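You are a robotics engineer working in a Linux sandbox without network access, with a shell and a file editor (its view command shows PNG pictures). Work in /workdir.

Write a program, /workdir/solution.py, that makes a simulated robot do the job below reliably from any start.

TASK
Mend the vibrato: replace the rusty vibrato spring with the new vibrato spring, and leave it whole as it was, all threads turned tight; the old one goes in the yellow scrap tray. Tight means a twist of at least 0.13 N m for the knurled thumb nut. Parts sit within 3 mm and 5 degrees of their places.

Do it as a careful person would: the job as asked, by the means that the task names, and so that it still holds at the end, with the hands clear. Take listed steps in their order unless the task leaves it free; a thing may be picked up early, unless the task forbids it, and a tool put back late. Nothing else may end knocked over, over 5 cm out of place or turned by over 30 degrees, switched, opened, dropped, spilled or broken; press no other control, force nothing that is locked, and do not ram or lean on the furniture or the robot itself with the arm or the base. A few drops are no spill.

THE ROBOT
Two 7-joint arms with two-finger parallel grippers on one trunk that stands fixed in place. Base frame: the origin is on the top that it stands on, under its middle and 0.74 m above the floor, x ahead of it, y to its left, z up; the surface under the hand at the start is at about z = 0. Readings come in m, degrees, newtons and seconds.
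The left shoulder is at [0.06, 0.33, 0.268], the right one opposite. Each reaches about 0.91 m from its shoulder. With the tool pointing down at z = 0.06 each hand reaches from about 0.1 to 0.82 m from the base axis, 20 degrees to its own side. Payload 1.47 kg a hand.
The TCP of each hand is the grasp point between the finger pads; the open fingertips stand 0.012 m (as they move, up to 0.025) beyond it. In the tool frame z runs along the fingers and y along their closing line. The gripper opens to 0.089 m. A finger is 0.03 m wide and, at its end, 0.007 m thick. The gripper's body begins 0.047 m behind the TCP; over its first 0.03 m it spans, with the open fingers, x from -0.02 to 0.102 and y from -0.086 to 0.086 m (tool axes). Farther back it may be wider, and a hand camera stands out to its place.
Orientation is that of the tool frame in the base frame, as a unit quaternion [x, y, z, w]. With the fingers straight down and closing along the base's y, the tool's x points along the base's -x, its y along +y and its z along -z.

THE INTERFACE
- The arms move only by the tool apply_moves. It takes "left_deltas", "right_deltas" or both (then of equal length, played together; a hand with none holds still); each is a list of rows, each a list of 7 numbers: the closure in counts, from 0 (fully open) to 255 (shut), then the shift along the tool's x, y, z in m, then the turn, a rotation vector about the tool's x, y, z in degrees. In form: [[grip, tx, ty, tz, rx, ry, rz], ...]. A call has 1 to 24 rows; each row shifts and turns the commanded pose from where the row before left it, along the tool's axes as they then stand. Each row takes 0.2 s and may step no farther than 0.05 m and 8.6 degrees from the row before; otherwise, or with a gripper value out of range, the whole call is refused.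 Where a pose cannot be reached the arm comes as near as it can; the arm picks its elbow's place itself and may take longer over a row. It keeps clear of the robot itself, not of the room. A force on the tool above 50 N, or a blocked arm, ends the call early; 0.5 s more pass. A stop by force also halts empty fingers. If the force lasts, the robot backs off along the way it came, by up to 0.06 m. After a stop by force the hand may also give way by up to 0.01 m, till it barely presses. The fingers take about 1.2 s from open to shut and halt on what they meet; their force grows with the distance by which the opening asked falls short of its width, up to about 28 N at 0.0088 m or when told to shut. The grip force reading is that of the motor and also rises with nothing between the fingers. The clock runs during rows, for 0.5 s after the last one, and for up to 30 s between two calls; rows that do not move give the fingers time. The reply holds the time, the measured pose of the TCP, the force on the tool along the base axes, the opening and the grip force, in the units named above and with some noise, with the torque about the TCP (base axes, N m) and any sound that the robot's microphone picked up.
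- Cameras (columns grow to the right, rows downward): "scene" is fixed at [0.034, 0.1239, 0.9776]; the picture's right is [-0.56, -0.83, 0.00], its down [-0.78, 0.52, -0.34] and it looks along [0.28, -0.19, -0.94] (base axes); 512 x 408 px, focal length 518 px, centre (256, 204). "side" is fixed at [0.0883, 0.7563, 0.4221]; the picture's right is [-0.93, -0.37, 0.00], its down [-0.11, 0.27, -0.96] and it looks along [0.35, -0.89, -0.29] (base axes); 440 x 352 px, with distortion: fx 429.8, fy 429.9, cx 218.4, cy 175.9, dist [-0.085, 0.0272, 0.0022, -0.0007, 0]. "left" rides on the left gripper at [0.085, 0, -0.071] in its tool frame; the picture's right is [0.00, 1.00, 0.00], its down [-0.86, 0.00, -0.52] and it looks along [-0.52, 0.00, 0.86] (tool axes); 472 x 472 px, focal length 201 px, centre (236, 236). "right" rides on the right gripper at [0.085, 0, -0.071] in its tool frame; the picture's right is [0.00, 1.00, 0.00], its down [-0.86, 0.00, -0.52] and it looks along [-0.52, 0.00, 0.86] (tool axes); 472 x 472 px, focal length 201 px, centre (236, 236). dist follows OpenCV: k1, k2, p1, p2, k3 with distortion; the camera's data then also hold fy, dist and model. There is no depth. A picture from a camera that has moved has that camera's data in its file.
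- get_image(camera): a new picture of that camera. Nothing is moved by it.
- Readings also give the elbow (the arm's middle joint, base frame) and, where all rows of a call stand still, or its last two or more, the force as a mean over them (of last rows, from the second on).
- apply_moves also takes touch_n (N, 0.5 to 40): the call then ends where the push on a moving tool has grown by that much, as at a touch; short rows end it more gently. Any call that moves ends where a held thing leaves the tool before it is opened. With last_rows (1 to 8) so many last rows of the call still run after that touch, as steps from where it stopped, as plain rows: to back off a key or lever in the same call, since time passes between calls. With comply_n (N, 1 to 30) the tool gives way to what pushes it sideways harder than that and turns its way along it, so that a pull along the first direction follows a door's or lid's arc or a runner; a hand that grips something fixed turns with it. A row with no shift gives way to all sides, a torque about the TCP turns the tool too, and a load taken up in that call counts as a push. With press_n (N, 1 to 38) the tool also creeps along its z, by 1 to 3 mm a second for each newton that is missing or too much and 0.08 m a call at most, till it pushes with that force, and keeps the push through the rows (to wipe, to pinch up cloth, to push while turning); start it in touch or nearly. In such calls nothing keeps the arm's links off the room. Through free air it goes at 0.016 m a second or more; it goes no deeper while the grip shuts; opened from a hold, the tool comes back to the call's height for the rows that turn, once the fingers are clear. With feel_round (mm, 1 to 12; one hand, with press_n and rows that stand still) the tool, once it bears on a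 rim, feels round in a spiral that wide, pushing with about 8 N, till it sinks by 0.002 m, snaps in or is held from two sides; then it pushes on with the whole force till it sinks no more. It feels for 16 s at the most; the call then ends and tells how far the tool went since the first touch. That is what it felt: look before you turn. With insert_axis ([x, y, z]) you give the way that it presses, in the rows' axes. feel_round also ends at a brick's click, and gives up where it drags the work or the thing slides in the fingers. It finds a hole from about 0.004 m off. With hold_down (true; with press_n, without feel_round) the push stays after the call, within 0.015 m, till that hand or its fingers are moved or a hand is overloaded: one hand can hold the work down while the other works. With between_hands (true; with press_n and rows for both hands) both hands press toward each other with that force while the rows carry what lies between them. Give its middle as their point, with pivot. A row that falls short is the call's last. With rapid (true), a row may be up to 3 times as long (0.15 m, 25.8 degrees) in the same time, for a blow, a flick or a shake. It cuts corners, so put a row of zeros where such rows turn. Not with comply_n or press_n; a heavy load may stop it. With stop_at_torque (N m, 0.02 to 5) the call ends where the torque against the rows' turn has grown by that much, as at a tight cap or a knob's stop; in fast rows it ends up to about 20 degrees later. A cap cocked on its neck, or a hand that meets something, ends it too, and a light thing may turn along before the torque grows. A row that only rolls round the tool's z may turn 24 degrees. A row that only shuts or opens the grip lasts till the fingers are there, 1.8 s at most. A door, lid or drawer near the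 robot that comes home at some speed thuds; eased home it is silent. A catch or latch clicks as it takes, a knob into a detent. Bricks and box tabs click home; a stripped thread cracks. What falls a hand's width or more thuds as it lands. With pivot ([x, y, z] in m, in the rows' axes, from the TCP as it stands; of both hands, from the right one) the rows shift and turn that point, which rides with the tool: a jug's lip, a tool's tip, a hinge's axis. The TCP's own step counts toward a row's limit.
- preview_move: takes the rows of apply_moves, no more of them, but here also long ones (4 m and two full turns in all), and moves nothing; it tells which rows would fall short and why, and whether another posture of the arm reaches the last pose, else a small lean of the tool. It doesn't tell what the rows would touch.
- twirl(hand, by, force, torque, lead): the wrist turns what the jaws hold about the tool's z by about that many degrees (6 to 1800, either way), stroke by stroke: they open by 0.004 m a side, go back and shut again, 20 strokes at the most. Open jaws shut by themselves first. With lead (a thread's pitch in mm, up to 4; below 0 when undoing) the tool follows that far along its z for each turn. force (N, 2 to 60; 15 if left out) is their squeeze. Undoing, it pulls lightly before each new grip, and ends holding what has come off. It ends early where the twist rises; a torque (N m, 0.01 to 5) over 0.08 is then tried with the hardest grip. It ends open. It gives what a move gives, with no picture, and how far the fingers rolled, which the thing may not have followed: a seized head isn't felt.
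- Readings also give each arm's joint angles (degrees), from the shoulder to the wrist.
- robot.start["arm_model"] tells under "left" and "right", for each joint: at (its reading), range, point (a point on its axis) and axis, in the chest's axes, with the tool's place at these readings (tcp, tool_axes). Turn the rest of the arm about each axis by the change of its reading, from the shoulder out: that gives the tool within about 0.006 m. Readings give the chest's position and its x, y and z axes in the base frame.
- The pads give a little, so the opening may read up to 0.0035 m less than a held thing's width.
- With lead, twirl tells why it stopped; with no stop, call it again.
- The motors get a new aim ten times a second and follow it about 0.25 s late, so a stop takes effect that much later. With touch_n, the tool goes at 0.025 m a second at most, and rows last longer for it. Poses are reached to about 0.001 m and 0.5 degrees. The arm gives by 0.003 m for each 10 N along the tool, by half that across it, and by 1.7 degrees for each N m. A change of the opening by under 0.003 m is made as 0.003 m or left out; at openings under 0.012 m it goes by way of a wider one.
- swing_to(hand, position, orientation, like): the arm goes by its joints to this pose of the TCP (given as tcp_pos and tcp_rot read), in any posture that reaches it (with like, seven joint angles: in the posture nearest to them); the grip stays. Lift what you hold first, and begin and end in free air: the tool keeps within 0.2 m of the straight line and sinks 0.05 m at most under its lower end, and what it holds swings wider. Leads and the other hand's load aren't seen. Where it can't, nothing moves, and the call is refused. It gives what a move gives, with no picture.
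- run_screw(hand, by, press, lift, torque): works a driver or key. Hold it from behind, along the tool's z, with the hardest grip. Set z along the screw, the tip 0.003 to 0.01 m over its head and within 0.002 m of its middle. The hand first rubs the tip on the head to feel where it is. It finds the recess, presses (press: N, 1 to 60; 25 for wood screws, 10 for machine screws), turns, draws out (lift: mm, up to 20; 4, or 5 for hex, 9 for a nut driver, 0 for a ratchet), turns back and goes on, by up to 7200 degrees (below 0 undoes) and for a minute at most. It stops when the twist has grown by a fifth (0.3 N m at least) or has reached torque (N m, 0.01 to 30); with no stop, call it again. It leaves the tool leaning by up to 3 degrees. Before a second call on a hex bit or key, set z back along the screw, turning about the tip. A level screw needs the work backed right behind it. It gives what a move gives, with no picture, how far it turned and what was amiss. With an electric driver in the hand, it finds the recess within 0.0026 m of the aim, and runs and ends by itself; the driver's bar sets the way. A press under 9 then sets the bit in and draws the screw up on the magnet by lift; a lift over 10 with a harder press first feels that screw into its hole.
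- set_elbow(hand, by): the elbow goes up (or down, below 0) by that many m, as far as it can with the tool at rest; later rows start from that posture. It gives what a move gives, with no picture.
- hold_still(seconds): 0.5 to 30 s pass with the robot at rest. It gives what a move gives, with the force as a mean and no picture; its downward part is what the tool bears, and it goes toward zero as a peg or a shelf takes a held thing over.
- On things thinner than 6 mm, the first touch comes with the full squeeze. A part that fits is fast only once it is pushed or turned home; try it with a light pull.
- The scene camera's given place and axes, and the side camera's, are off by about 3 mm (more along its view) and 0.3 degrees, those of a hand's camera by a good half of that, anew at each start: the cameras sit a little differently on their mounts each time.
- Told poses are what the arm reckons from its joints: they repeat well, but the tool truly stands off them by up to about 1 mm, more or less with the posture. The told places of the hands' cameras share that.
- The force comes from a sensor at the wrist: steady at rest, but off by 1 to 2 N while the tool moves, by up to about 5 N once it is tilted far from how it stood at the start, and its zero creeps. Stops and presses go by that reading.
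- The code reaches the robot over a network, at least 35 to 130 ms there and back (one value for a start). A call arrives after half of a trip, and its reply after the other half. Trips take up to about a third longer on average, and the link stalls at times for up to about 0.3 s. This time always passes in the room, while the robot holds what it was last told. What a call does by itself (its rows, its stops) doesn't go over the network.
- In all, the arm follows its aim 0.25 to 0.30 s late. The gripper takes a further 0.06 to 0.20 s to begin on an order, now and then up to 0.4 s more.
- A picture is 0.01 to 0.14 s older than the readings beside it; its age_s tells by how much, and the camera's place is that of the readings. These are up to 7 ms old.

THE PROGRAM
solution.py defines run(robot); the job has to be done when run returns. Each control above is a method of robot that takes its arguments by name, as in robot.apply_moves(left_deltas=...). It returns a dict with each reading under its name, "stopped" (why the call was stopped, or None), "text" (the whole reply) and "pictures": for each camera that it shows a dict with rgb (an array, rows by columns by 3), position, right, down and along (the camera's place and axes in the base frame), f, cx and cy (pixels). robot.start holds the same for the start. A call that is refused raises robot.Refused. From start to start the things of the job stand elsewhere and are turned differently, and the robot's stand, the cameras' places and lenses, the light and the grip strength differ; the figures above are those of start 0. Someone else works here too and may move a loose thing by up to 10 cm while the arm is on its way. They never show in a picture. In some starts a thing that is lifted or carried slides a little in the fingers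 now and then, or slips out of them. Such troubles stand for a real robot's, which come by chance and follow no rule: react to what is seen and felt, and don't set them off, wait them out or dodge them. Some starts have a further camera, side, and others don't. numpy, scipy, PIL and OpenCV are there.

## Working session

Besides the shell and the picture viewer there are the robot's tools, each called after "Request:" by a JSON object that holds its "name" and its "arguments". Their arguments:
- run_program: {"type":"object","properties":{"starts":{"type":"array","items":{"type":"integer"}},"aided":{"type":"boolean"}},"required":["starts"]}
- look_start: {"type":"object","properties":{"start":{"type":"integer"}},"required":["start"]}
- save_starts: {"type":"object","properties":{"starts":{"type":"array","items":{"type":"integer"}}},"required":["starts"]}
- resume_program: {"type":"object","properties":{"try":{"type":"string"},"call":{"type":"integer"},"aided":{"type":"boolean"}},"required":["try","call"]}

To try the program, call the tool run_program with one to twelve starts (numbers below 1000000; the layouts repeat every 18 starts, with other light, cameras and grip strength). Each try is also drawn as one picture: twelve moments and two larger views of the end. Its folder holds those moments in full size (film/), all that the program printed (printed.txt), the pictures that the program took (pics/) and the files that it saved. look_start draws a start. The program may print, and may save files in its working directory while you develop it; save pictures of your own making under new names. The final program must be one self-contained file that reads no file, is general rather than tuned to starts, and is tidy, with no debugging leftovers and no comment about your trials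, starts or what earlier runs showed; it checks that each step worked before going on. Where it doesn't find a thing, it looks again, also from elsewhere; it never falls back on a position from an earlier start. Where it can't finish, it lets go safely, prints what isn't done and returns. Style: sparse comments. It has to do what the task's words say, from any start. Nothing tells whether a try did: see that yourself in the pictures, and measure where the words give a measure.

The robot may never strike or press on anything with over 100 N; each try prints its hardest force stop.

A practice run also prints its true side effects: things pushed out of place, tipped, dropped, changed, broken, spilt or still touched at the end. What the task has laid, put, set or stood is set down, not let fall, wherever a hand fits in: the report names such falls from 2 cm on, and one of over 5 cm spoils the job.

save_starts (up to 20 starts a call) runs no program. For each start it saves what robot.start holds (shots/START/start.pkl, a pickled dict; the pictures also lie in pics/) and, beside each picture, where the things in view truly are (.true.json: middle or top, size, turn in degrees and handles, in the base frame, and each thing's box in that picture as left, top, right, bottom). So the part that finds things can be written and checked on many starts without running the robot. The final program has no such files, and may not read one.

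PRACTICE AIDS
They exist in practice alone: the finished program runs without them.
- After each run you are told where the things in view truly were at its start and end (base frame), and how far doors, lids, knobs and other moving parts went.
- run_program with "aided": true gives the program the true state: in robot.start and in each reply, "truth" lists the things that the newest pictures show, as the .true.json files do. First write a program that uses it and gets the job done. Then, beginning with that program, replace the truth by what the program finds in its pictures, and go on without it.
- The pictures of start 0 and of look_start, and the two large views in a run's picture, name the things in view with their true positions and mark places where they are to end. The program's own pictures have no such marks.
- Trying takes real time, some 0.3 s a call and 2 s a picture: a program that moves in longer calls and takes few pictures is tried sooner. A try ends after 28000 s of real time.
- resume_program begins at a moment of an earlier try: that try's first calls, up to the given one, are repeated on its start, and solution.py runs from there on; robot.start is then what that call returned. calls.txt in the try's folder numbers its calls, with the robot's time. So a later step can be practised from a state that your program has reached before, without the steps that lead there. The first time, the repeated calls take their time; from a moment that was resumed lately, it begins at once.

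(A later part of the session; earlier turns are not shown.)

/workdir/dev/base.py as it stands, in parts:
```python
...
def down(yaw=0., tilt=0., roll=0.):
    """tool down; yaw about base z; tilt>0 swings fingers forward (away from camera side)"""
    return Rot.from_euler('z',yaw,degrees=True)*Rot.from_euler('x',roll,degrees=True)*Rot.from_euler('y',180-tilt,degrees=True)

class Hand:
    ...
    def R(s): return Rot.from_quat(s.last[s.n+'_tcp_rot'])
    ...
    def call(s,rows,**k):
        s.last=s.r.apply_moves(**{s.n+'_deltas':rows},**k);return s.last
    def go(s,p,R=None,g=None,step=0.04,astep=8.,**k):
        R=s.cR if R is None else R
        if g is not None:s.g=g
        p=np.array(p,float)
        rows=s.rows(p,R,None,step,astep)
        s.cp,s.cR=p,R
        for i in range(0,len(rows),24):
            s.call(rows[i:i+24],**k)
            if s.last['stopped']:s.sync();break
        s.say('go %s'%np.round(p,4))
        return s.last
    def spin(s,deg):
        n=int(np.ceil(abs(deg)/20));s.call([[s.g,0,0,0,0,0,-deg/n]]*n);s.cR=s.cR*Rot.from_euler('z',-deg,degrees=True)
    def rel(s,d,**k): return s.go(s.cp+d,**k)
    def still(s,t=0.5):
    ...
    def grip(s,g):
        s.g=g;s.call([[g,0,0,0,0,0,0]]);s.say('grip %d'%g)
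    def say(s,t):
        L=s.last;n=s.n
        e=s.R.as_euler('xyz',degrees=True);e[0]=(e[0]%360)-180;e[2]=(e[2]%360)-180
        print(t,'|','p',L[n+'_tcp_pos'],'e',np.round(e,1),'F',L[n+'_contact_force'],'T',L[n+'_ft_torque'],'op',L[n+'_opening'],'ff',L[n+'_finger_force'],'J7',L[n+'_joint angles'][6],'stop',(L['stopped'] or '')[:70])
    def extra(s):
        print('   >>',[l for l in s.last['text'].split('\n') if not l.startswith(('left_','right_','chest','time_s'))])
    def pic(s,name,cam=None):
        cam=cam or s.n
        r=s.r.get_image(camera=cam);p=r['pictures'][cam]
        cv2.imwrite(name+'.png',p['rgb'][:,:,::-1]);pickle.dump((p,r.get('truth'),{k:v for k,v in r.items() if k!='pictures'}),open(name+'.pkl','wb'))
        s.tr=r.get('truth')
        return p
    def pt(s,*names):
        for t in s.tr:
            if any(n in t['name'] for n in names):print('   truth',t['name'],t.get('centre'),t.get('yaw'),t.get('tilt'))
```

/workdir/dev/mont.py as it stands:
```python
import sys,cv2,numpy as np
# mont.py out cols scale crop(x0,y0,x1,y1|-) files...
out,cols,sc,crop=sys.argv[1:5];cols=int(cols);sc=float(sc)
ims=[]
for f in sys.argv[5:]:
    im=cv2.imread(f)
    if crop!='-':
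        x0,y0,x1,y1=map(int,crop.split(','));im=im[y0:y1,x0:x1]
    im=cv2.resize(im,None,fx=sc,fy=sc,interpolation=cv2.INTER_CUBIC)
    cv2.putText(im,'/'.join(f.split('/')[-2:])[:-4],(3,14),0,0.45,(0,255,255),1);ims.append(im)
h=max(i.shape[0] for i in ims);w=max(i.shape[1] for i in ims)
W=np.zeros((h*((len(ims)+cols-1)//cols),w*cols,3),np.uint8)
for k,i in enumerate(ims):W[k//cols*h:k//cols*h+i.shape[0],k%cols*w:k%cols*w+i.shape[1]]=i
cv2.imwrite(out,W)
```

```bash
cd /workdir; cd $(ls -d runs/* | tail -1);  cat printed.txt | cut -c1-200; python3 ../../dev/mont.py /workdir/v.png 3 2.6 136,160,336,360 h0.png h1.png h2.png w0.png w1.png w2.png w3.png w4.png
```

```text
go [0.2816 0.0309 0.1318] | p [0.2811, 0.0313, 0.1324] e [ -0.4  -0.8 -41. ] F [0.3, 0.1, -0.4] T [-0.03, 0.04, -0.01] op 0.022 ff 27.8 J7 168.2 stop 
go [0.282 0.031 0.139] | p [0.2819, 0.0305, 0.1393] e [ 0.1 -0.1  0.3] F [0.1, 0.2, -0.2] T [-0.04, 0.01, 0.0] op 0.022 ff 27.8 J7 -131.0 stop 
   truth knurled thumb nut [0.282, 0.03, 0.118] 89.0 1
go [0.25 0.12 0.14] | p [0.2487, 0.1197, 0.1401] e [ 0.1 -0.1  0.3] F [0.3, 0.1, -0.1] T [-0.01, 0.03, 0.0] op 0.022 ff 27.9 J7 -141.0 stop 
go [0.27 0.28 0.12] | p [0.268, 0.2797, 0.1193] e [ 0.2 -0.1  0.3] F [0.2, 0.0, 0.0] T [-0.01, 0.02, 0.0] op 0.022 ff 27.8 J7 -164.5 stop 
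go [0.27 0.28 0.05] | p [0.2687, 0.2797, 0.0502] e [ 0.1 -0.1  0.3] F [0.1, 0.3, -0.2] T [-0.04, 0.01, 0.0] op 0.022 ff 28.2 J7 -162.3 stop 
go [0.27 0.28 0.03] | p [0.2693, 0.2798, 0.0389] e [ 0.1 -0.1  0.3] F [0.1, 0.2, 1.0] T [-0.04, 0.02, 0.0] op 0.022 ff 27.5 J7 -162.3 stop stopped in row 8 (left hand): the force on the tool changed b
   truth knurled thumb nut [0.27, 0.28, 0.018] 89.0 1
grip 150 | p [0.2692, 0.2798, 0.0389] e [ 0.1 -0.1  0.3] F [0.2, 0.4, 0.3] T [-0.06, 0.02, 0.0] op 0.0368 ff 0.0 J7 -162.3 stop 
go [0.2693 0.2798 0.0589] | p [0.2693, 0.28, 0.059] e [ 0.1 -0.   0.3] F [0.3, 0.2, 0.1] T [-0.04, 0.04, 0.01] op 0.0368 ff 0.1 J7 -162.3 stop 
   truth knurled thumb nut [0.27, 0.28, 0.018] 89.0 0
go [0.2693 0.2798 0.1389] | p [0.2684, 0.2797, 0.1384] e [ 0.1 -0.   0.3] F [0.2, 0.0, 0.1] T [0.0, 0.02, -0.01] op 0.0368 ff 0.0 J7 -161.8 stop 
go [0.282 0.031 0.139] | p [0.2808, 0.0306, 0.1387] e [-0.3  0.2 -0.1] F [0.3, 0.1, 0.2] T [-0.02, 0.05, 0.0] op 0.0368 ff 0.1 J7 -129.9 stop 
go [0.282 0.031 0.119] | p [0.2808, 0.0315, 0.1182] e [-0.2  0.2 -0.1] F [0.0, 0.3, 0.1] T [-0.04, 0.01, 0.01] op 0.0368 ff 0.1 J7 -129.4 stop 
go [0.282 0.031 0.119] | p [0.2812, 0.0311, 0.1184] e [ 0.2  0.2 90. ] F [0.2, 0.3, 0.3] T [-0.05, 0.02, 0.0] op 0.0368 ff 0.1 J7 -40.8 stop 
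grip 140 | p [0.2813, 0.0311, 0.1184] e [ 0.3  0.2 89.8] F [0.1, 0.1, 0.2] T [-0.02, 0.0, 0.0] op 0.04 ff 0.0 J7 -40.9 stop 
go [0.282 0.031 0.094] | p [0.2808, 0.0312, 0.0934] e [ 0.2  0.3 89.8] F [0.1, 0.3, 0.3] T [-0.06, 0.03, 0.0] op 0.04 ff 0.1 J7 -39.2 stop 
grip 200 | p [0.2808, 0.031, 0.0936] e [ 0.3  0.2 89.8] F [0.2, 0.2, 0.4] T [-0.04, 0.03, -0.01] op 0.0256 ff 16.5 J7 -39.2 stop 
   truth fibre washer [0.281, 0.031, 0.073] -90.0 0
go [0.282 0.031 0.119] | p [0.2808, 0.0309, 0.1193] e [ 0.3  0.2 89.8] F [0.1, 0.3, 0.0] T [-0.05, 0.0, 0.0] op 0.0256 ff 17.1 J7 -40.9 stop 
   truth fibre washer [0.281, 0.03, 0.098] -90.0 0
```

View /workdir/v.png

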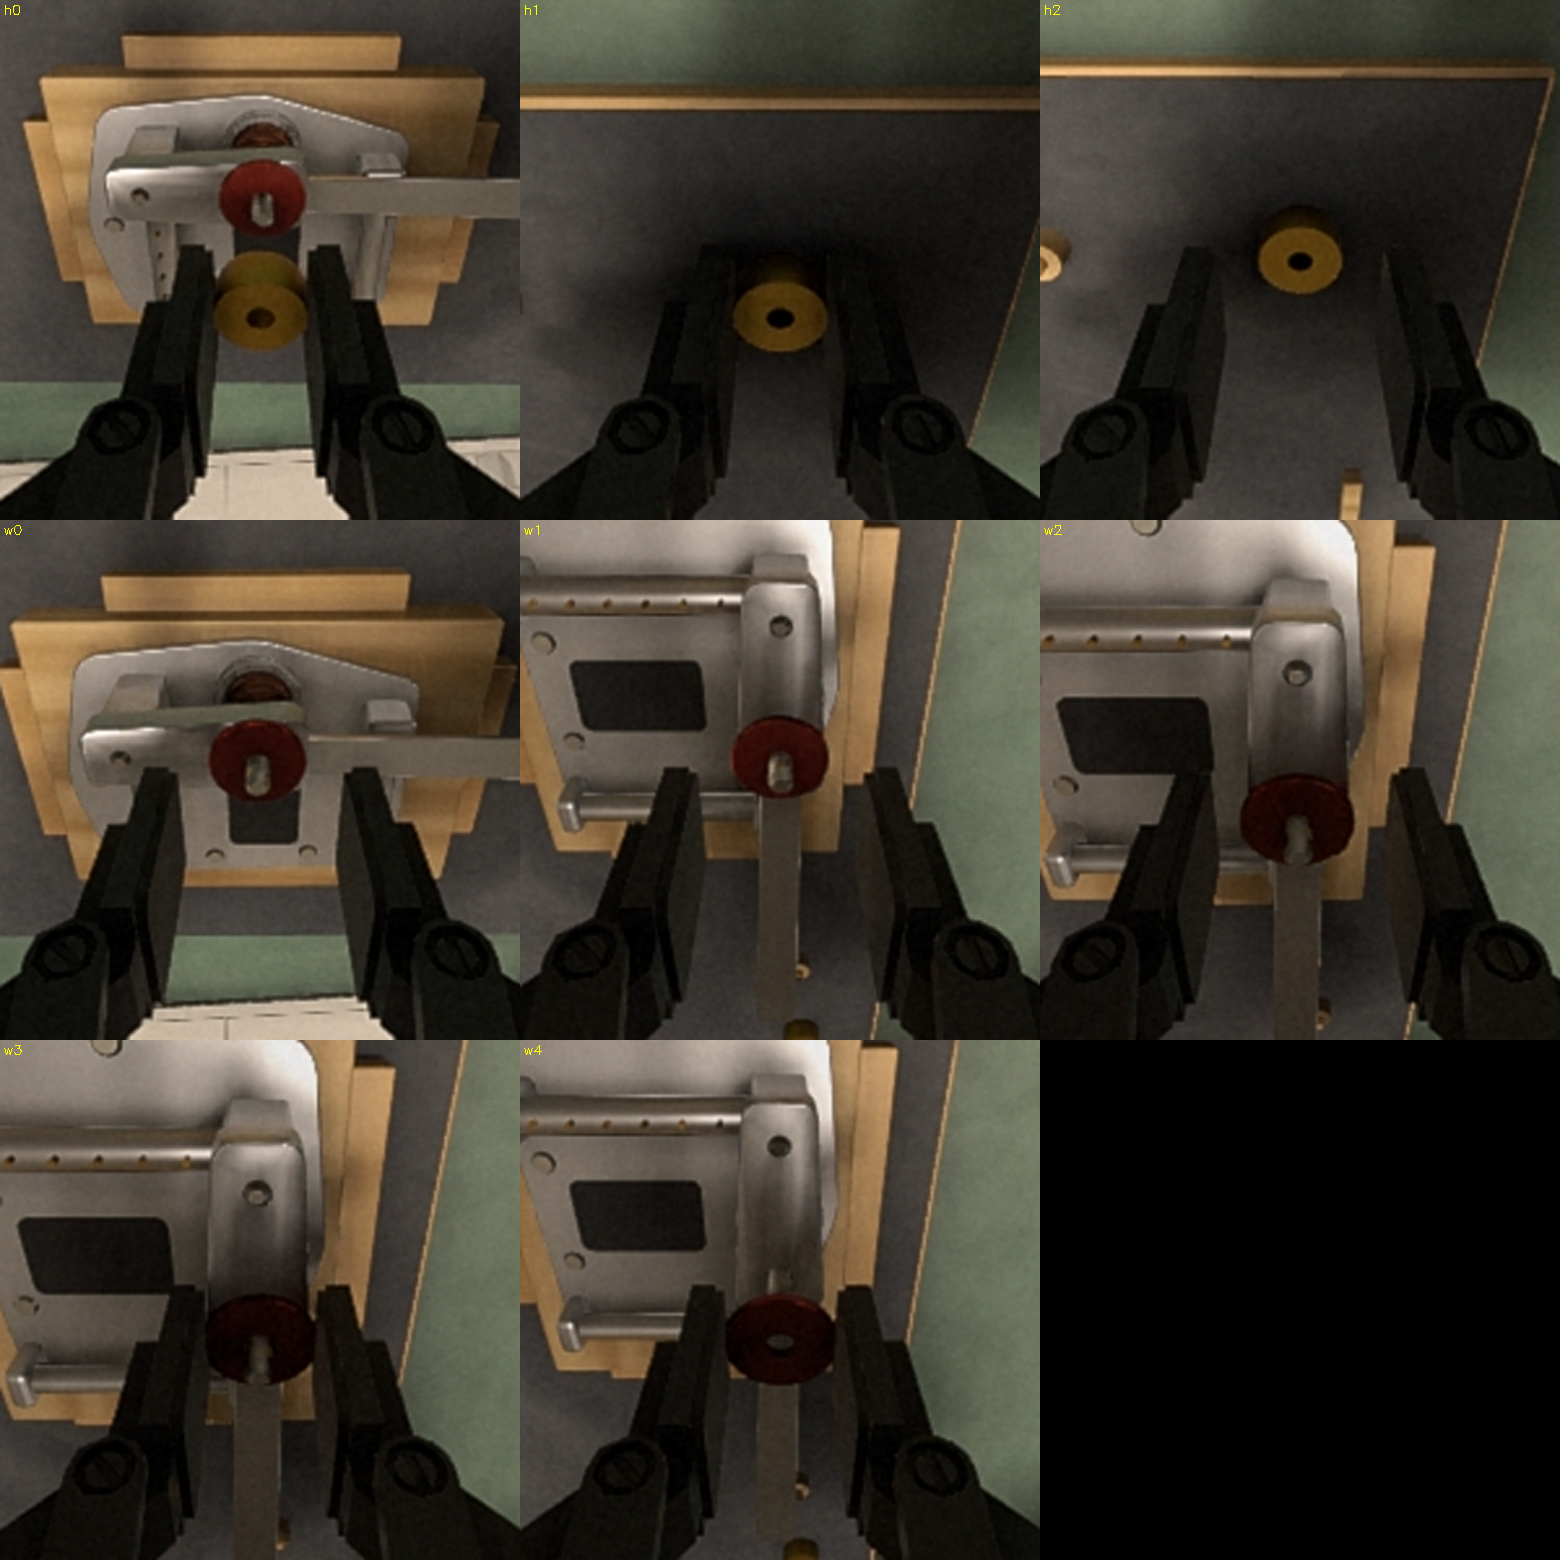

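```bash
cd /workdir && tail -1 runs/005_start0/calls.txt | cut -c1-200; sed -i "s/'e',np.round(e,1),//; s/'T',L\[n+'_ft_torque'\],//; s/\[:70\]/[:30]/" dev/base.py
cat > dev/e3.py <<'E'
def run(robot):
    L=Hand(robot,'left');R=Hand(robot,'right');L.g=200
    N=np.array([0.282,0.031,0.079])
    L.go([0.271,0.21,0.125],down(0));L.go([0.271,0.21,0.07]);L.pic('p0');L.go([0.271,0.21,0.038],step=0.002,touch_n=3);L.pic('p1');L.pt('washer')
    L.grip(150);L.rel([0,0,0.02]);L.pic('p2');L.pt('washer');L.go([0.271,0.21,0.13])
    L.go(N+[0,0,0.04],down(90));L.pic('a0');L.go([0.282,0.036,0.087]);L.grip(255);L.pic('a1')
    L.rel([0,0,0.03],step=0.003);L.pic('a2');L.pt('arm')
    L.go([0.39,0.19,0.12]);L.pic('a3');L.pt('arm');L.go([0.39,0.19,0.05]);L.go([0.39,0.19,0.03],step=0.002,touch_n=3);L.pt('arm');L.grip(140);L.rel([0,0,0.03]);L.pic('a4');L.pt('arm')
    L.rel([0,0,0.07]);L.go(N+[0,0,0.04]);L.pic('t0');L.go(N+[0,0,0.04],down(0));L.pic('t1');L.go(N+[0.02,0,0.05],down(0,25));L.pic('t2')
    L.go(N+[0,0,0.04],down(0));L.go([0.282,0.031,0.072]);L.grip(255);L.pic('s0');L.rel([0,0,0.06],step=0.005);L.pic('s1');L.pt('rusty')
    L.go([0.303,-0.205,0.13]);L.go([0.303,-0.205,0.07]);L.go([0.303,-0.205,0.04],step=0.002,touch_n=3);L.grip(160);L.rel([0,0,0.06]);L.pic('s2');L.pt('rusty');L.rel([0,0,0.03])
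    L.go(N+[0,0,0.04]);L.pic('t3');L.go(N+[0.02,0,0.05],down(0,25));L.pic('t4')
E
cat dev/base.py dev/e3.py > solution.py
```

```text
92 293.1 s get_image
```

Request:
{"name": "resume_program", "arguments": {"try": "005_start0", "call": 92, "aided": true}}

```text
start 0: the program ran to its end; ended at 347 s after 47 calls; force stops 1, the hardest at 50 N; side effects: none; picture: runs/006_start0/film.png
truly, at the start (base frame, m): new vibrato spring middle [0.208, -0.142, 0.013], turned -145.0 degrees; vibrato arm middle [0.282, 0.073, 0.066], turned -90.0 degrees; fibre washer middle [0.282, 0.03, 0.072], turned -90.0 degrees; knurled thumb nut middle [0.282, 0.03, 0.079], turned -90.0 degrees; rusty vibrato spring middle [0.282, 0.03, 0.048], turned -90.0 degrees; scrap tray top [0.303, -0.205, 0.016], turned -90.0 degrees; yellow scrap tray middle [0.303, -0.205, 0.024], turned -90.0 degrees; vibrato tailpiece middle [0.318, 0.03, 0.048], turned -90.0 degrees; vibrato leaflet middle [0.608, 0.068, 0.133], turned -85.0 degrees; grey work board middle [0.333, 0.04, 0.012], turned -90.0 degrees
truly, at the end (base frame, m): new vibrato spring middle [0.208, -0.142, 0.013], turned -145.0 degrees; vibrato arm middle [0.39, 0.228, 0.017], turned -90.0 degrees; fibre washer middle [0.273, 0.21, 0.022], turned -179.0 degrees; knurled thumb nut middle [0.27, 0.28, 0.018], turned 89.0 degrees; rusty vibrato spring middle [0.303, -0.205, 0.029], turned -90.0 degrees; scrap tray top [0.303, -0.205, 0.016], turned -90.0 degrees; vibrato tailpiece middle [0.318, 0.031, 0.048], turned -90.0 degrees; grey work board middle [0.333, 0.04, 0.012], turned -90.0 degrees; yellow scrap tray middle [0.303, -0.205, 0.024], turned -90.0 degrees; vibrato leaflet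 middle [0.608, 0.068, 0.133], turned -85.0 degrees; polishing cloth middle [0.196, -0.53, 0.018], its own corners [[0.13, -0.466, 0.001], [0.102, -0.546, 0.023], [0.252, -0.526, 0.001], [0.221, -0.424, 0.001]], 25% lying open
.39 0.19 0.12] | p [0.3895, 0.1906, 0.1206] F [0.2, 0.0, -0.3] op 0.022 ff 27.7 J7 -69.1 stop 
   truth vibrato arm [0.39, 0.229, 0.099] -90.0 0
go [0.39 0.19 0.05] | p [0.3892, 0.1896, 0.0494] F [-0.1, 0.4, -0.5] op 0.022 ff 28.4 J7 -67.3 stop 
go [0.39 0.19 0.03] | p [0.3898, 0.1896, 0.0384] F [-0.2, 0.2, 0.8] op 0.022 ff 27.8 J7 -66.8 stop stopped in row 9 (left hand): 
   truth vibrato arm [0.39, 0.229, 0.099] -90.0 0
grip 140 | p [0.3898, 0.1896, 0.0383] F [0.0, 0.1, 0.2] op 0.0405 ff 0.0 J7 -66.8 stop 
go [0.3898 0.1896 0.0684] | p [0.3897, 0.1895, 0.0679] F [0.4, 0.1, 0.3] op 0.0405 ff 0.1 J7 -67.9 stop 
   truth vibrato arm [0.39, 0.228, 0.017] -90.0 0
go [0.3898 0.1896 0.1384] | p [0.389, 0.1899, 0.1381] F [0.1, 0.1, -0.1] op 0.0405 ff 0.1 J7 -69.2 stop 
go [0.282 0.031 0.119] | p [0.2818, 0.0318, 0.1193] F [0.3, 0.1, 0.1] op 0.0405 ff 0.1 J7 -41.7 stop 
go [0.282 0.031 0.119] | p [0.2817, 0.0318, 0.1191] F [0.2, 0.0, 0.2] op 0.0405 ff 0.1 J7 -129.8 stop 
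go [0.302 0.031 0.129] | p [0.3019, 0.0315, 0.129] F [0.5, 0.1, 0.0] op 0.0405 ff 0.1 J7 -98.3 stop 
go [0.282 0.031 0.119] | p [0.282, 0.0311, 0.1195] F [0.2, 0.0, 0.5] op 0.0405 ff 0.1 J7 -129.2 stop 
go [0.282 0.031 0.072] | p [0.2823, 0.0312, 0.0767] F [0.4, 0.5, 1.4] op 0.0405 ff 0.2 J7 -127.3 stop stopped in row 2 (left hand): 
grip 255 | p [0.2822, 0.0312, 0.0768] F [0.1, 0.1, 0.4] op 0.022 ff 28.0 J7 -127.4 stop 
go [0.2823 0.0312 0.1367] | p [0.2823, 0.0312, 0.1373] F [0.0, 0.2, 0.0] op 0.022 ff 27.6 J7 -129.8 stop 
   truth rusty vibrato spring [0.282, 0.031, 0.109] -90.0 0
go [ 0.303 -0.205  0.13 ] | p [0.3032, -0.2052, 0.1288] F [0.1, 0.2, 0.0] op 0.022 ff 27.4 J7 -106.6 stop 
go [ 0.303 -0.205  0.07 ] | p [0.3029, -0.2053, 0.0692] F [0.2, -0.2, 0.1] op 0.022 ff 27.7 J7 -105.0 stop 
go [ 0.303 -0.205  0.04 ] | p [0.3031, -0.2055, 0.0568] F [0.3, -0.2, 0.9] op 0.022 ff 28.0 J7 -104.6 stop stopped in row 9 (left hand): 
grip 160 | p [0.3031, -0.2055, 0.0567] F [0.2, 0.0, 0.3] op 0.0328 ff 0.1 J7 -104.6 stop 
go [ 0.3031 -0.2055  0.1168] | p [0.3022, -0.2061, 0.1157] F [0.1, 0.0, 0.2] op 0.0328 ff 0.2 J7 -105.8 stop 
   truth rusty vibrato spring [0.303, -0.205, 0.029] -90.0 0
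go [ 0.3031 -0.2055  0.1468] | p [0.3029, -0.2056, 0.1465] F [0.0, 0.1, 0.2] op 0.0328 ff 0.1 J7 -106.5 stop 
go [0.282 0.031 0.119] | p [0.2812, 0.0295, 0.1197] F [0.2, 0.2, 0.3] op 0.0328 ff 0.1 J7 -130.0 stop 
go [0.302 0.031 0.129] | p [0.3007, 0.0299, 0.1293] F [0.3, 0.2, -0.1] op 0.0328 ff 0.1 J7 -99.1 stop
```

```bash
cd /workdir; cd $(ls -d runs/* | tail -1);  head -22 printed.txt | cut -c1-150; python3 ../../dev/mont.py /workdir/v.png 4 2.3 146,150,326,330 p0.png p1.png p2.png a0.png a1.png a2.png a4.png t0.png t1.png t2.png s0.png s1.png s2.png t3.png t4.png
```

```text
go [0.271 0.21  0.125] | p [0.2714, 0.2103, 0.1242] F [0.3, 0.0, 0.2] op 0.0256 ff 16.4 J7 -147.5 stop 
go [0.271 0.21  0.07 ] | p [0.2708, 0.2096, 0.07] F [0.2, 0.1, 0.2] op 0.0256 ff 16.7 J7 -147.3 stop 
go [0.271 0.21  0.038] | p [0.2713, 0.2099, 0.0456] F [0.2, 0.1, 0.2] op 0.0256 ff 16.4 J7 -147.4 stop stopped in row 15 (left hand):
   truth fibre washer [0.272, 0.21, 0.024] 180.0 0
grip 150 | p [0.2712, 0.2098, 0.0456] F [0.2, -0.1, 0.1] op 0.036 ff 0.0 J7 -147.4 stop 
go [0.2713 0.2099 0.0656] | p [0.2708, 0.21, 0.0654] F [0.1, 0.2, 0.2] op 0.036 ff 0.1 J7 -147.3 stop 
   truth fibre washer [0.273, 0.21, 0.022] -179.0 0
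go [0.271 0.21  0.13 ] | p [0.2706, 0.2098, 0.1296] F [0.2, 0.1, 0.1] op 0.036 ff 0.1 J7 -147.0 stop 
go [0.282 0.031 0.119] | p [0.2814, 0.0304, 0.1195] F [0.2, 0.2, 0.1] op 0.036 ff 0.0 J7 -41.4 stop 
go [0.282 0.036 0.087] | p [0.2807, 0.0359, 0.0872] F [0.1, 0.1, 0.2] op 0.036 ff 0.1 J7 -40.3 stop 
grip 255 | p [0.2807, 0.0359, 0.0873] F [0.2, 0.3, 0.4] op 0.022 ff 27.6 J7 -40.3 stop 
go [0.282 0.036 0.117] | p [0.2816, 0.0354, 0.1177] F [0.3, -0.1, -0.4] op 0.022 ff 27.8 J7 -42.2 stop 
   truth vibrato arm [0.282, 0.074, 0.096] -90.0 0
go [0.39 0.19 0.12] | p [0.3895, 0.1906, 0.1206] F [0.2, 0.0, -0.3] op 0.022 ff 27.7 J7 -69.1 stop 
   truth vibrato arm [0.39, 0.229, 0.099] -90.0 0
go [0.39 0.19 0.05] | p [0.3892, 0.1896, 0.0494] F [-0.1, 0.4, -0.5] op 0.022 ff 28.4 J7 -67.3 stop 
go [0.39 0.19 0.03] | p [0.3898, 0.1896, 0.0384] F [-0.2, 0.2, 0.8] op 0.022 ff 27.8 J7 -66.8 stop stopped in row 9 (left hand): 
   truth vibrato arm [0.39, 0.229, 0.099] -90.0 0
grip 140 | p [0.3898, 0.1896, 0.0383] F [0.0, 0.1, 0.2] op 0.0405 ff 0.0 J7 -66.8 stop 
go [0.3898 0.1896 0.0684] | p [0.3897, 0.1895, 0.0679] F [0.4, 0.1, 0.3] op 0.0405 ff 0.1 J7 -67.9 stop 
   truth vibrato arm [0.39, 0.228, 0.017] -90.0 0
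go [0.3898 0.1896 0.1384] | p [0.389, 0.1899, 0.1381] F [0.1, 0.1, -0.1] op 0.0405 ff 0.1 J7 -69.2 stop 
```

View /workdir/v.png

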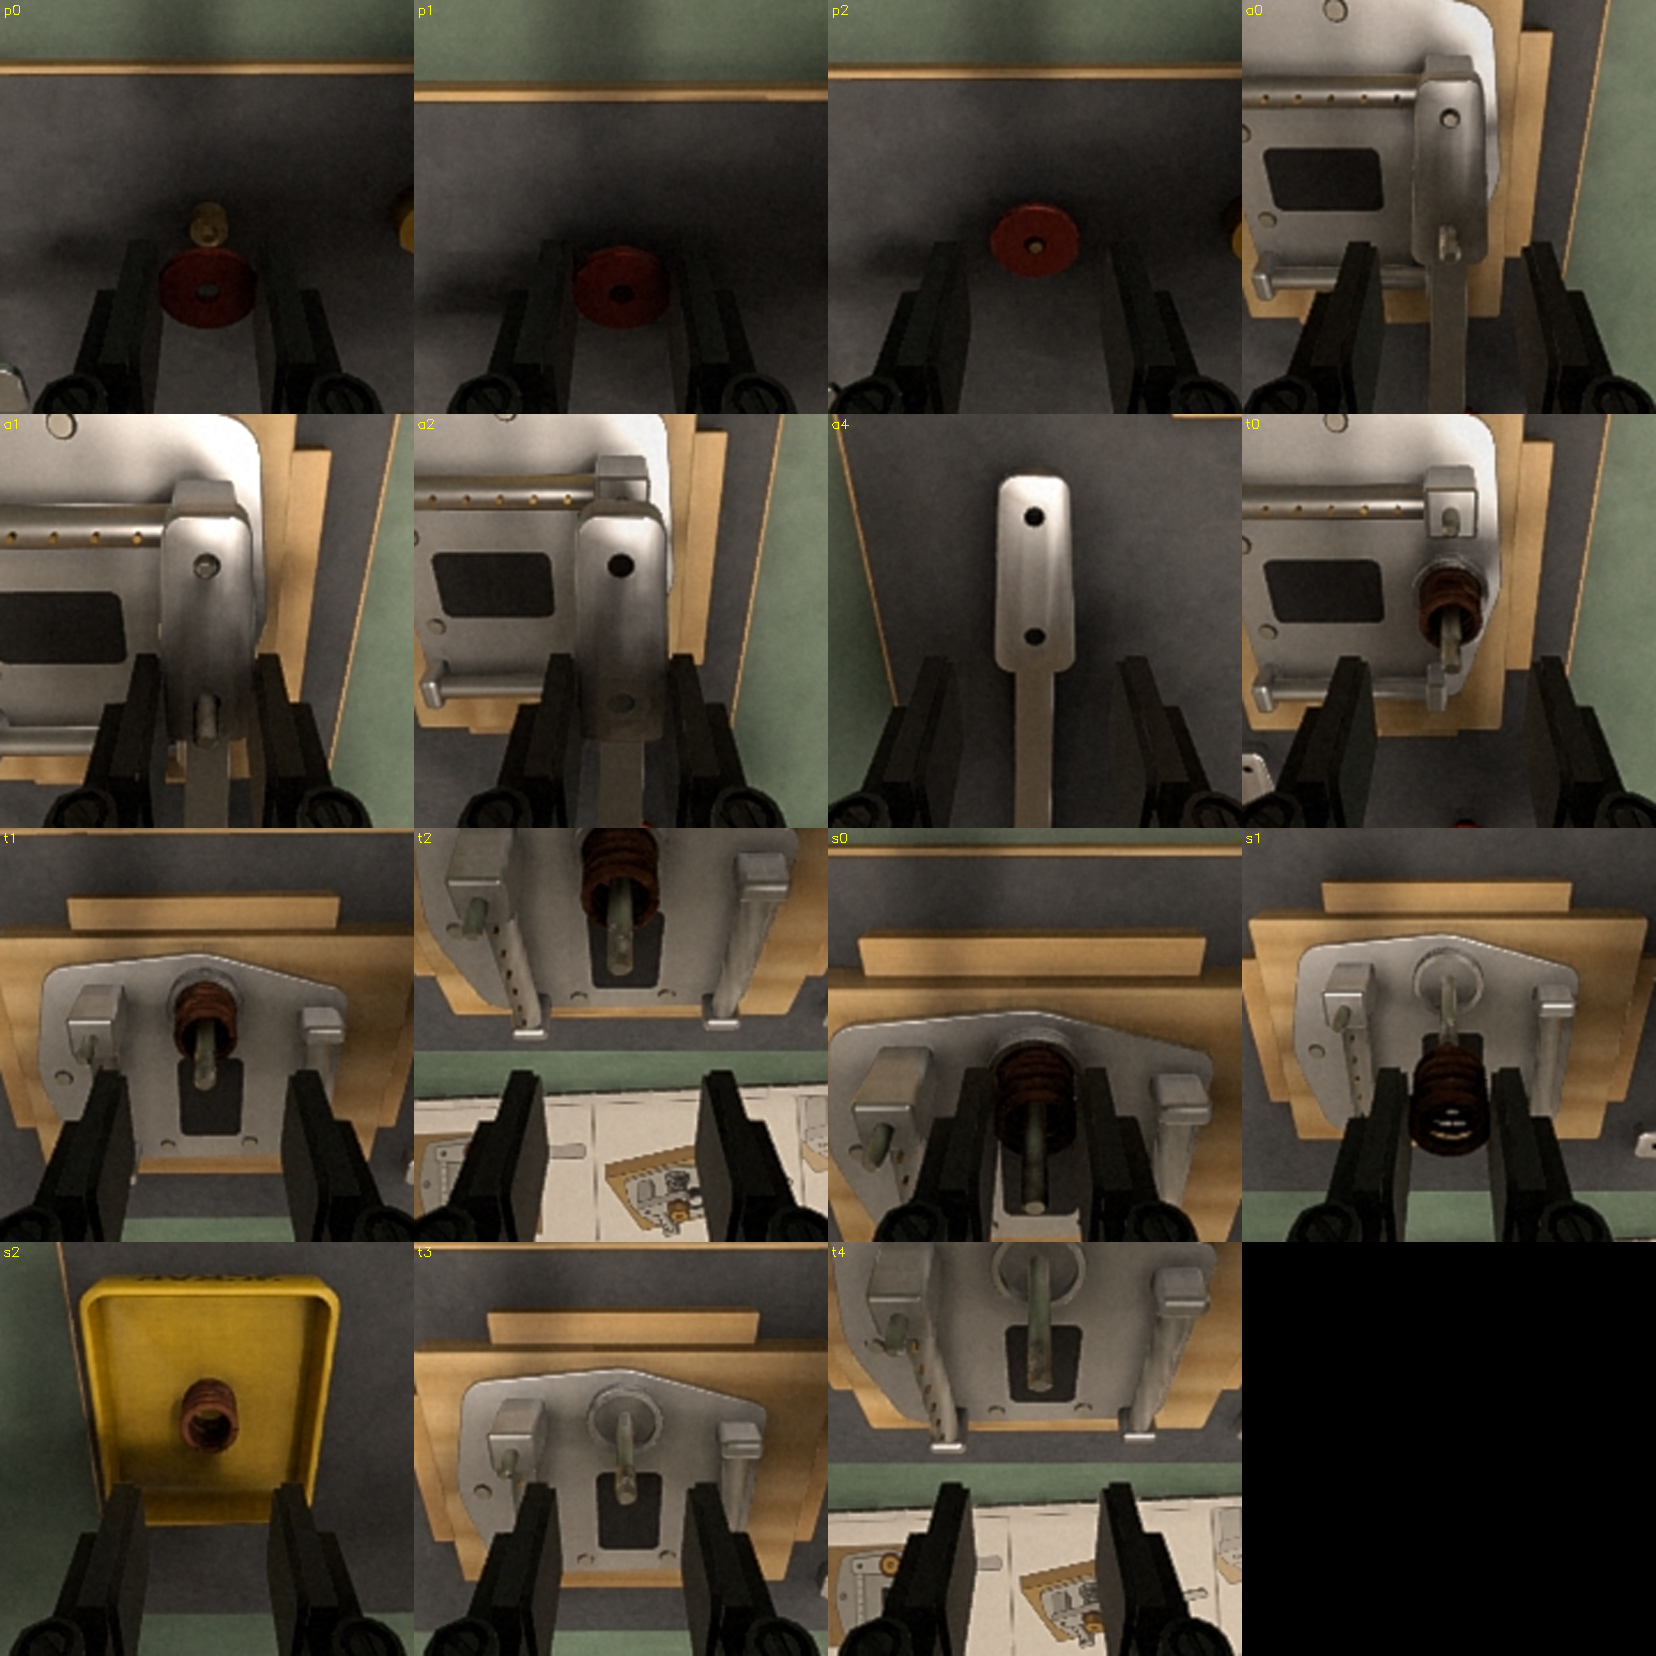

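```bash
cd /workdir; tail -1 runs/006_start0/calls.txt | cut -c1-200; python3 - <<'E'
s=open('dev/base.py').read()
s=s.replace("""    def rel(s""","""    def fine(s,p,R=None):
        p=np.array(p,float);s.go(p,R)
        for i in range(4):
            s.call([[s.g,0,0,0,0,0,0]]);e=p-s.p
            if np.abs(e).max()<0.0002:break
            s.go(s.cp+e)
        s.say('fine')
    def rel(s""")
open('dev/base.py','w').write(s)
E
cat > dev/e3.py <<'E'
def run(robot):
    L=Hand(robot,'left');R=Hand(robot,'right');L.g=140
    N=np.array([0.282,0.031,0.079])
    L.go([0.30,0.1,0.15],down(0));L.go([0.33,0.25,0.15],down(0))
    R.go([0.208,-0.142,0.15],down(),g=140);R.go([0.208,-0.142,0.06]);R.go([0.208,-0.142,0.036],step=0.005);R.grip(255);R.pic('s0');R.rel([0,0,0.1])
    R.go([0.282,0.031,0.135]);R.pic('s1');R.go([0.282,0.031,0.09],step=0.01);R.go([0.282,0.031,0.066],step=0.002,touch_n=3);R.pic('s2');R.pt('new');R.grip(165);R.rel([0,0,0.05]);R.pic('s3');R.pt('new')
    R.go([0.3,-0.1,0.2]);R.go([0.35,-0.3,0.25])
    L.go([0.39,0.19,0.1],down(90));L.fine([0.39,0.19,0.0385]);L.grip(255);L.pic('a0');L.go([0.39,0.19,0.12]);L.go([0.282,0.036,0.12]);L.fine([0.2815,0.036,0.114]);L.pic('a1')
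    L.rel([0,0,-0.03],step=0.002,touch_n=3);L.pic('a2');L.pt('arm')
E
cat dev/base.py dev/e3.py > solution.py
```

```text
139 346.7 s get_image
```

Request:
{"name": "resume_program", "arguments": {"try": "006_start0", "call": 139, "aided": true}}

```text
start 0: the program ran to its end; ended at 394 s after 44 calls; force stops 1, the hardest at 50 N; side effects: vb arm is still touched; picture: runs/007_start0/film.png
truly, at the start (base frame, m): new vibrato spring middle [0.208, -0.142, 0.013], turned -145.0 degrees; vibrato arm middle [0.282, 0.073, 0.066], turned -90.0 degrees; fibre washer middle [0.282, 0.03, 0.072], turned -90.0 degrees; knurled thumb nut middle [0.282, 0.03, 0.079], turned -90.0 degrees; rusty vibrato spring middle [0.282, 0.03, 0.048], turned -90.0 degrees; scrap tray top [0.303, -0.205, 0.016], turned -90.0 degrees; yellow scrap tray middle [0.303, -0.205, 0.024], turned -90.0 degrees; vibrato tailpiece middle [0.318, 0.03, 0.048], turned -90.0 degrees; vibrato leaflet middle [0.608, 0.068, 0.133], turned -85.0 degrees; grey work board middle [0.333, 0.04, 0.012], turned -90.0 degrees
truly, at the end (base frame, m): new vibrato spring middle [0.282, 0.031, 0.049], turned -145.0 degrees; vibrato arm middle [0.282, 0.073, 0.066], turned -90.0 degrees; fibre washer middle [0.273, 0.21, 0.022], turned -179.0 degrees; knurled thumb nut middle [0.27, 0.28, 0.018], turned 89.0 degrees; rusty vibrato spring middle [0.303, -0.205, 0.029], turned -90.0 degrees; scrap tray top [0.303, -0.205, 0.016], turned -90.0 degrees; vibrato tailpiece middle [0.318, 0.031, 0.048], turned -90.0 degrees; grey work board middle [0.333, 0.04, 0.012], turned -90.0 degrees; yellow scrap tray middle [0.303, -0.205, 0.024], turned -90.0 degrees; vibrato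 leaflet middle [0.608, 0.068, 0.133], turned -85.0 degrees; polishing cloth middle [0.196, -0.53, 0.018], its own corners [[0.13, -0.466, 0.001], [0.102, -0.546, 0.023], [0.252, -0.526, 0.001], [0.221, -0.424, 0.001]], 25% lying open
 0.0905] F [-0.4, 0.7, 0.6] op 0.022 ff 28.1 J7 -124.6 stop 
go [0.282 0.031 0.066] | p [0.2823, 0.0311, 0.0734] F [-0.7, 0.4, 1.1] op 0.022 ff 28.0 J7 -126.3 stop stopped in row 11 (right hand)
   truth new vibrato spring [0.282, 0.031, 0.049] -145.0 0
grip 165 | p [0.2822, 0.0311, 0.0733] F [-0.5, 0.6, 0.7] op 0.0308 ff 0.2 J7 -126.3 stop 
go [0.2823 0.0311 0.1234] | p [0.2821, 0.0304, 0.1235] F [-0.4, 0.4, 0.7] op 0.0308 ff 0.1 J7 -121.7 stop 
   truth new vibrato spring [0.282, 0.031, 0.049] -145.0 0
go [ 0.3 -0.1  0.2] | p [0.2998, -0.0999, 0.2] F [-0.3, 0.5, 0.1] op 0.0308 ff 0.1 J7 -121.7 stop 
go [ 0.35 -0.3   0.25] | p [0.3494, -0.3003, 0.2502] F [-0.5, 0.7, 0.4] op 0.0308 ff 0.0 J7 -143.1 stop 
go [0.39 0.19 0.1 ] | p [0.39, 0.1911, 0.0993] F [0.1, 0.0, 0.2] op 0.04 ff 0.1 J7 -69.2 stop 
go [0.39   0.19   0.0385] | p [0.3902, 0.1909, 0.0376] F [0.3, -0.1, 0.0] op 0.04 ff 0.1 J7 -67.2 stop 
go [0.3899 0.1888 0.0394] | p [0.3892, 0.1904, 0.0386] F [0.2, 0.1, 0.2] op 0.04 ff 0.1 J7 -67.1 stop 
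go [0.3904 0.1884 0.0392] | p [0.3906, 0.1897, 0.0389] F [0.1, 0.0, 0.2] op 0.04 ff 0.1 J7 -67.0 stop 
go [0.3899 0.1887 0.0389] | p [0.3897, 0.1901, 0.0385] F [-0.1, 0.1, 0.3] op 0.04 ff 0.1 J7 -67.1 stop 
go [0.3901 0.1886 0.0389] | p [0.3898, 0.1901, 0.0385] F [0.0, 0.2, 0.3] op 0.04 ff 0.2 J7 -67.1 stop 
fine | p [0.3898, 0.1901, 0.0385] F [0.0, 0.2, 0.3] op 0.04 ff 0.2 J7 -67.1 stop 
grip 255 | p [0.3898, 0.1901, 0.0385] F [0.0, 0.0, 0.2] op 0.022 ff 28.0 J7 -67.1 stop 
go [0.39 0.19 0.12] | p [0.3899, 0.1912, 0.1199] F [0.3, 0.1, -0.4] op 0.022 ff 28.0 J7 -69.5 stop 
go [0.282 0.036 0.12 ] | p [0.2815, 0.0371, 0.1196] F [0.1, 0.1, -0.2] op 0.022 ff 27.6 J7 -42.9 stop 
go [0.2815 0.036  0.114 ] | p [0.2819, 0.0373, 0.1142] F [0.0, -0.1, -0.1] op 0.022 ff 27.7 J7 -42.6 stop 
go [0.2812 0.0346 0.114 ] | p [0.2812, 0.0365, 0.1138] F [0.1, 0.0, 0.0] op 0.022 ff 27.5 J7 -42.4 stop 
go [0.2814 0.034  0.1142] | p [0.2814, 0.0352, 0.1136] F [0.3, 0.2, -0.2] op 0.022 ff 28.4 J7 -42.2 stop 
go [0.2815 0.0347 0.1138] | p [0.2821, 0.0362, 0.1142] F [0.3, 0.1, -0.3] op 0.022 ff 27.8 J7 -42.4 stop 
go [0.281  0.0346 0.1139] | p [0.2818, 0.0362, 0.1137] F [0.2, 0.1, -0.3] op 0.022 ff 27.7 J7 -42.4 stop 
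fine | p [0.2818, 0.0362, 0.1137] F [0.2, 0.1, -0.3] op 0.022 ff 27.7 J7 -42.4 stop 
go [0.281  0.0346 0.0839] | p [0.2813, 0.036, 0.0874] F [0.2, -0.2, 0.5] op 0.022 ff 27.9 J7 -40.6 stop stopped in row 15 (left hand):
   truth vibrato arm [0.282, 0.073, 0.066] -90.0 0
```

```bash
cd /workdir; cd $(ls -d runs/* | tail -1); python3 ../../dev/mont.py /workdir/v.png 4 2.3 146,150,326,330 s0.png s1.png s2.png s3.png a0.png a1.png a2.png
```

```text
(no output)
```

View /workdir/v.png

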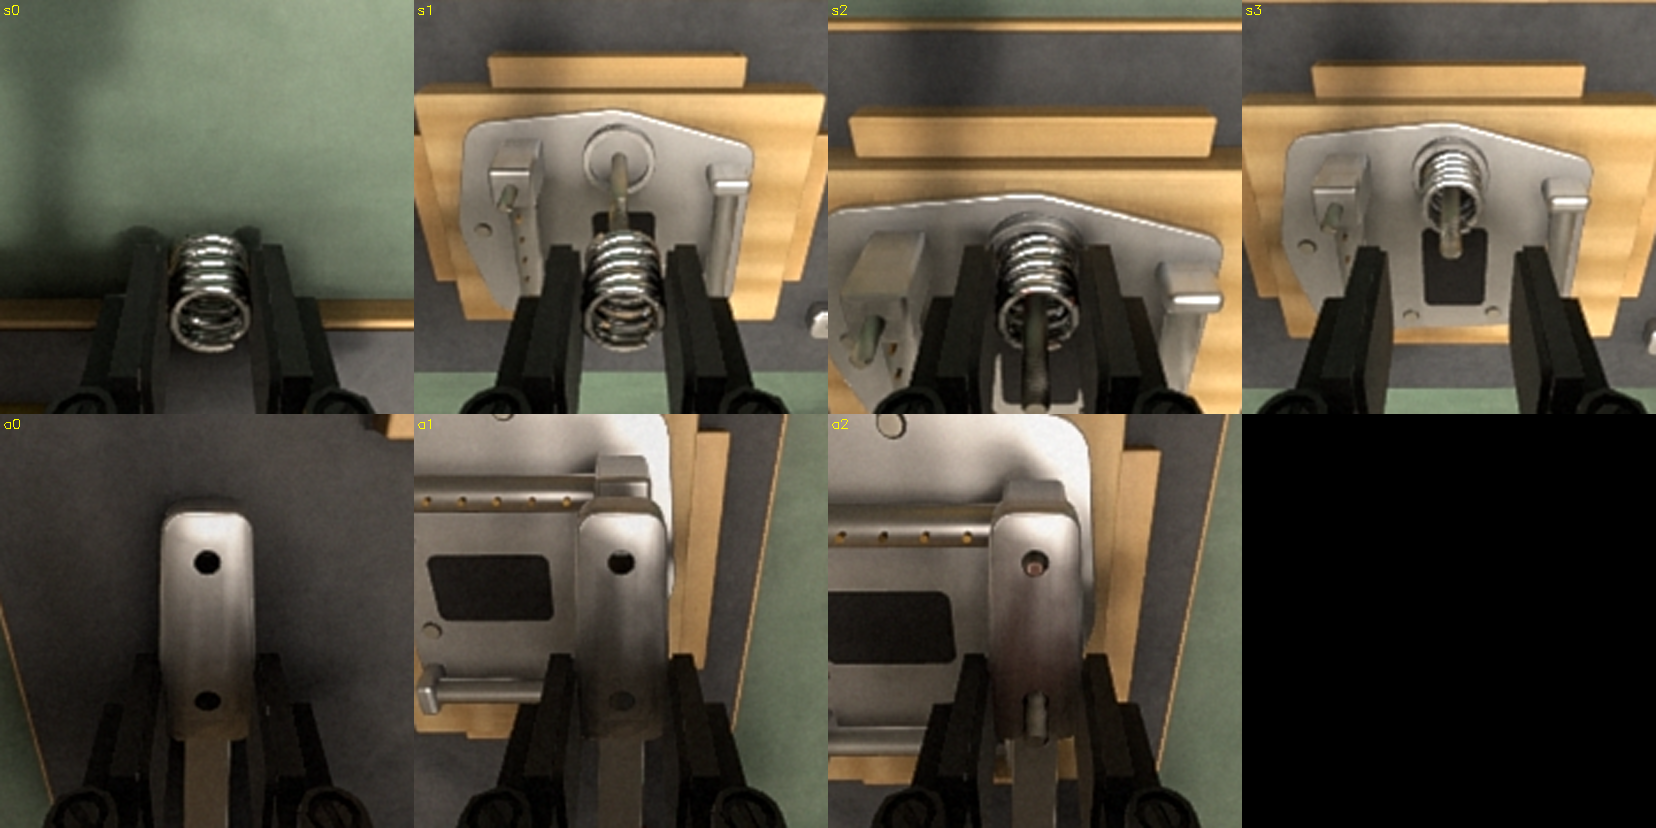

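```bash
cd /workdir; tail -1 runs/007_start0/calls.txt | cut -c1-200; python3 - <<'E'
s=open('dev/base.py').read()
s=s.replace("""        s.say('go %s'%np.round(p,4))""","""        if k or s.last['stopped']:s.say('go %s'%np.round(p,4))""")
open('dev/base.py','w').write(s)
E
cat > dev/e3.py <<'E'
def run(robot):
    L=Hand(robot,'left');R=Hand(robot,'right');L.g=255
    L.grip(150);L.rel([0,0,0.04]);L.go([0.2725,0.21,0.125],down(0));L.go([0.2725,0.21,0.06]);L.fine([0.2725,0.21,0.0425]);L.grip(200);L.pic('w0');L.go([0.2725,0.21,0.125])
    L.go([0.282,0.031,0.125],down(90));L.fine([0.2815,0.031,0.11]);L.pic('w1');L.rel([0,0,-0.02],step=0.002,touch_n=3);L.pic('w2');L.pt('washer');L.grip(150);L.rel([0,0,0.04])
    L.go([0.27,0.28,0.125],down(0));L.go([0.27,0.28,0.06]);L.fine([0.2697,0.28,0.039]);L.grip(255);L.go([0.27,0.28,0.125]);L.go([0.282,0.031,0.13]);L.spin(270);L.fine([0.2815,0.031,0.115]);L.pic('n0')
    L.rel([0,0,-0.015],step=0.002,touch_n=3);L.pic('n1');L.pt('nut')
    for i in range(4):
        L.last=robot.twirl(hand='left',by=720,force=20,lead=1.0,torque=0.2);L.say('twirl');L.extra();L.pic('t%d'%i);L.pt('nut','washer')
        if L.last['stopped']:break
E
cat dev/base.py dev/e3.py > solution.py
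```

```text
183 394.3 s get_image
```

Request:
{"name": "resume_program", "arguments": {"try": "007_start0", "call": 183, "aided": true}}

```text
start 0: the program ran to its end; ended at 607 s after 66 calls; force stops 0; side effects: none; picture: runs/008_start0/film.png
truly, at the start (base frame, m): new vibrato spring middle [0.208, -0.142, 0.013], turned -145.0 degrees; vibrato arm middle [0.282, 0.073, 0.066], turned -90.0 degrees; fibre washer middle [0.282, 0.03, 0.072], turned -90.0 degrees; knurled thumb nut middle [0.282, 0.03, 0.079], turned -90.0 degrees; rusty vibrato spring middle [0.282, 0.03, 0.048], turned -90.0 degrees; scrap tray top [0.303, -0.205, 0.016], turned -90.0 degrees; yellow scrap tray middle [0.303, -0.205, 0.024], turned -90.0 degrees; vibrato tailpiece middle [0.318, 0.03, 0.048], turned -90.0 degrees; vibrato leaflet middle [0.608, 0.068, 0.133], turned -85.0 degrees; grey work board middle [0.333, 0.04, 0.012], turned -90.0 degrees
truly, at the end (base frame, m): new vibrato spring middle [0.281, 0.03, 0.048], turned -145.0 degrees; vibrato arm middle [0.281, 0.072, 0.066], turned -90.0 degrees; fibre washer middle [0.282, 0.03, 0.072], turned -89.0 degrees; knurled thumb nut middle [0.282, 0.03, 0.079], turned -11.0 degrees; rusty vibrato spring middle [0.303, -0.205, 0.029], turned -90.0 degrees; scrap tray top [0.303, -0.205, 0.016], turned -90.0 degrees; vibrato tailpiece middle [0.318, 0.03, 0.048], turned -90.0 degrees; grey work board middle [0.333, 0.04, 0.012], turned -90.0 degrees; yellow scrap tray middle [0.303, -0.205, 0.024], turned -90.0 degrees; vibrato leaflet middle [0.608, 0.068, 0.133], turned -85.0 degrees; polishing cloth middle [0.196, -0.53, 0.018], its own corners [[0.13, -0.466, 0.001], [0.102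, -0.546, 0.023], [0.252, -0.526, 0.001], [0.221, -0.424, 0.001]], 25% lying open
grip 150 | p [0.281, 0.0358, 0.0874] F [0.0, 0.2, 0.3] op 0.0364 ff 0.0 J7 -40.6 stop 
fine | p [0.2721, 0.2103, 0.0428] F [0.2, 0.0, 0.3] op 0.0364 ff 0.2 J7 -146.3 stop 
grip 200 | p [0.2721, 0.2103, 0.0427] F [0.2, 0.0, 0.3] op 0.0256 ff 16.2 J7 -146.7 stop 
fine | p [0.2817, 0.0307, 0.1097] F [0.1, 0.0, 0.0] op 0.0256 ff 16.4 J7 -40.7 stop 
go [0.282  0.031  0.0902] | p [0.2818, 0.0308, 0.0937] F [0.1, 0.2, 0.6] op 0.0256 ff 16.9 J7 -39.6 stop stopped in row 11 (left hand):
   truth fibre washer [0.282, 0.031, 0.073] -89.0 0
grip 150 | p [0.2817, 0.0308, 0.0936] F [0.1, 0.1, 0.2] op 0.036 ff 0.1 J7 -39.6 stop 
fine | p [0.2697, 0.2803, 0.0393] F [0.2, 0.2, 0.3] op 0.036 ff 0.1 J7 -154.1 stop 
grip 255 | p [0.2697, 0.2803, 0.0393] F [0.1, 0.2, 0.4] op 0.022 ff 28.3 J7 -154.1 stop 
fine | p [0.2813, 0.0307, 0.1148] F [0.1, 0.2, -0.1] op 0.022 ff 28.2 J7 137.2 stop 
go [0.2816 0.0303 0.0998] | p [0.281, 0.0304, 0.107] F [0.2, -1.1, -0.5] op 0.022 ff 27.8 J7 137.7 stop stopped in row 5 (left hand): 
   truth knurled thumb nut [0.282, 0.031, 0.085] -1.0 0
twirl | p [0.2811, 0.0299, 0.1061] F [0.1, 0.3, 0.2] op 0.0328 ff 0.0 J7 -39.9 stop 
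   >> ['stops so far: 1, the hardest at 50 N', 'fingers rolled: 720.0', 'strokes: 5']
   truth fibre washer [0.282, 0.03, 0.073] -89.0 0
   truth knurled thumb nut [0.281, 0.03, 0.083] -1.0 0
twirl | p [0.2809, 0.03, 0.1043] F [0.1, 0.2, 0.2] op 0.0328 ff 0.0 J7 -39.7 stop 
   >> ['stops so far: 1, the hardest at 50 N', 'fingers rolled: 720.0', 'strokes: 6']
   truth fibre washer [0.282, 0.03, 0.073] -89.0 0
   truth knurled thumb nut [0.281, 0.03, 0.081] 0.0 0
twirl | p [0.2812, 0.0299, 0.1017] F [0.2, 0.1, 0.2] op 0.0328 ff 0.0 J7 -39.9 stop 
   >> ['stops so far: 1, the hardest at 50 N', 'fingers rolled: 720.0', 'strokes: 6']
   truth fibre washer [0.282, 0.03, 0.072] -90.0 0
   truth knurled thumb nut [0.281, 0.03, 0.079] 1.0 0
twirl | p [0.2813, 0.0299, 0.1015] F [0.1, 0.1, 0.1] op 0.0332 ff 0.1 J7 -67.8 stop the twist at the wrist rose to
   >> ['stops so far: 1, the hardest at 50 N', 'fingers rolled: 21.0', 'strokes: 2', 'stopped: the twist at the wrist rose to the torque asked for']
   truth fibre washer [0.282, 0.03, 0.072] -89.0 0
   truth knurled thumb nut [0.282, 0.03, 0.079] -11.0 0
```

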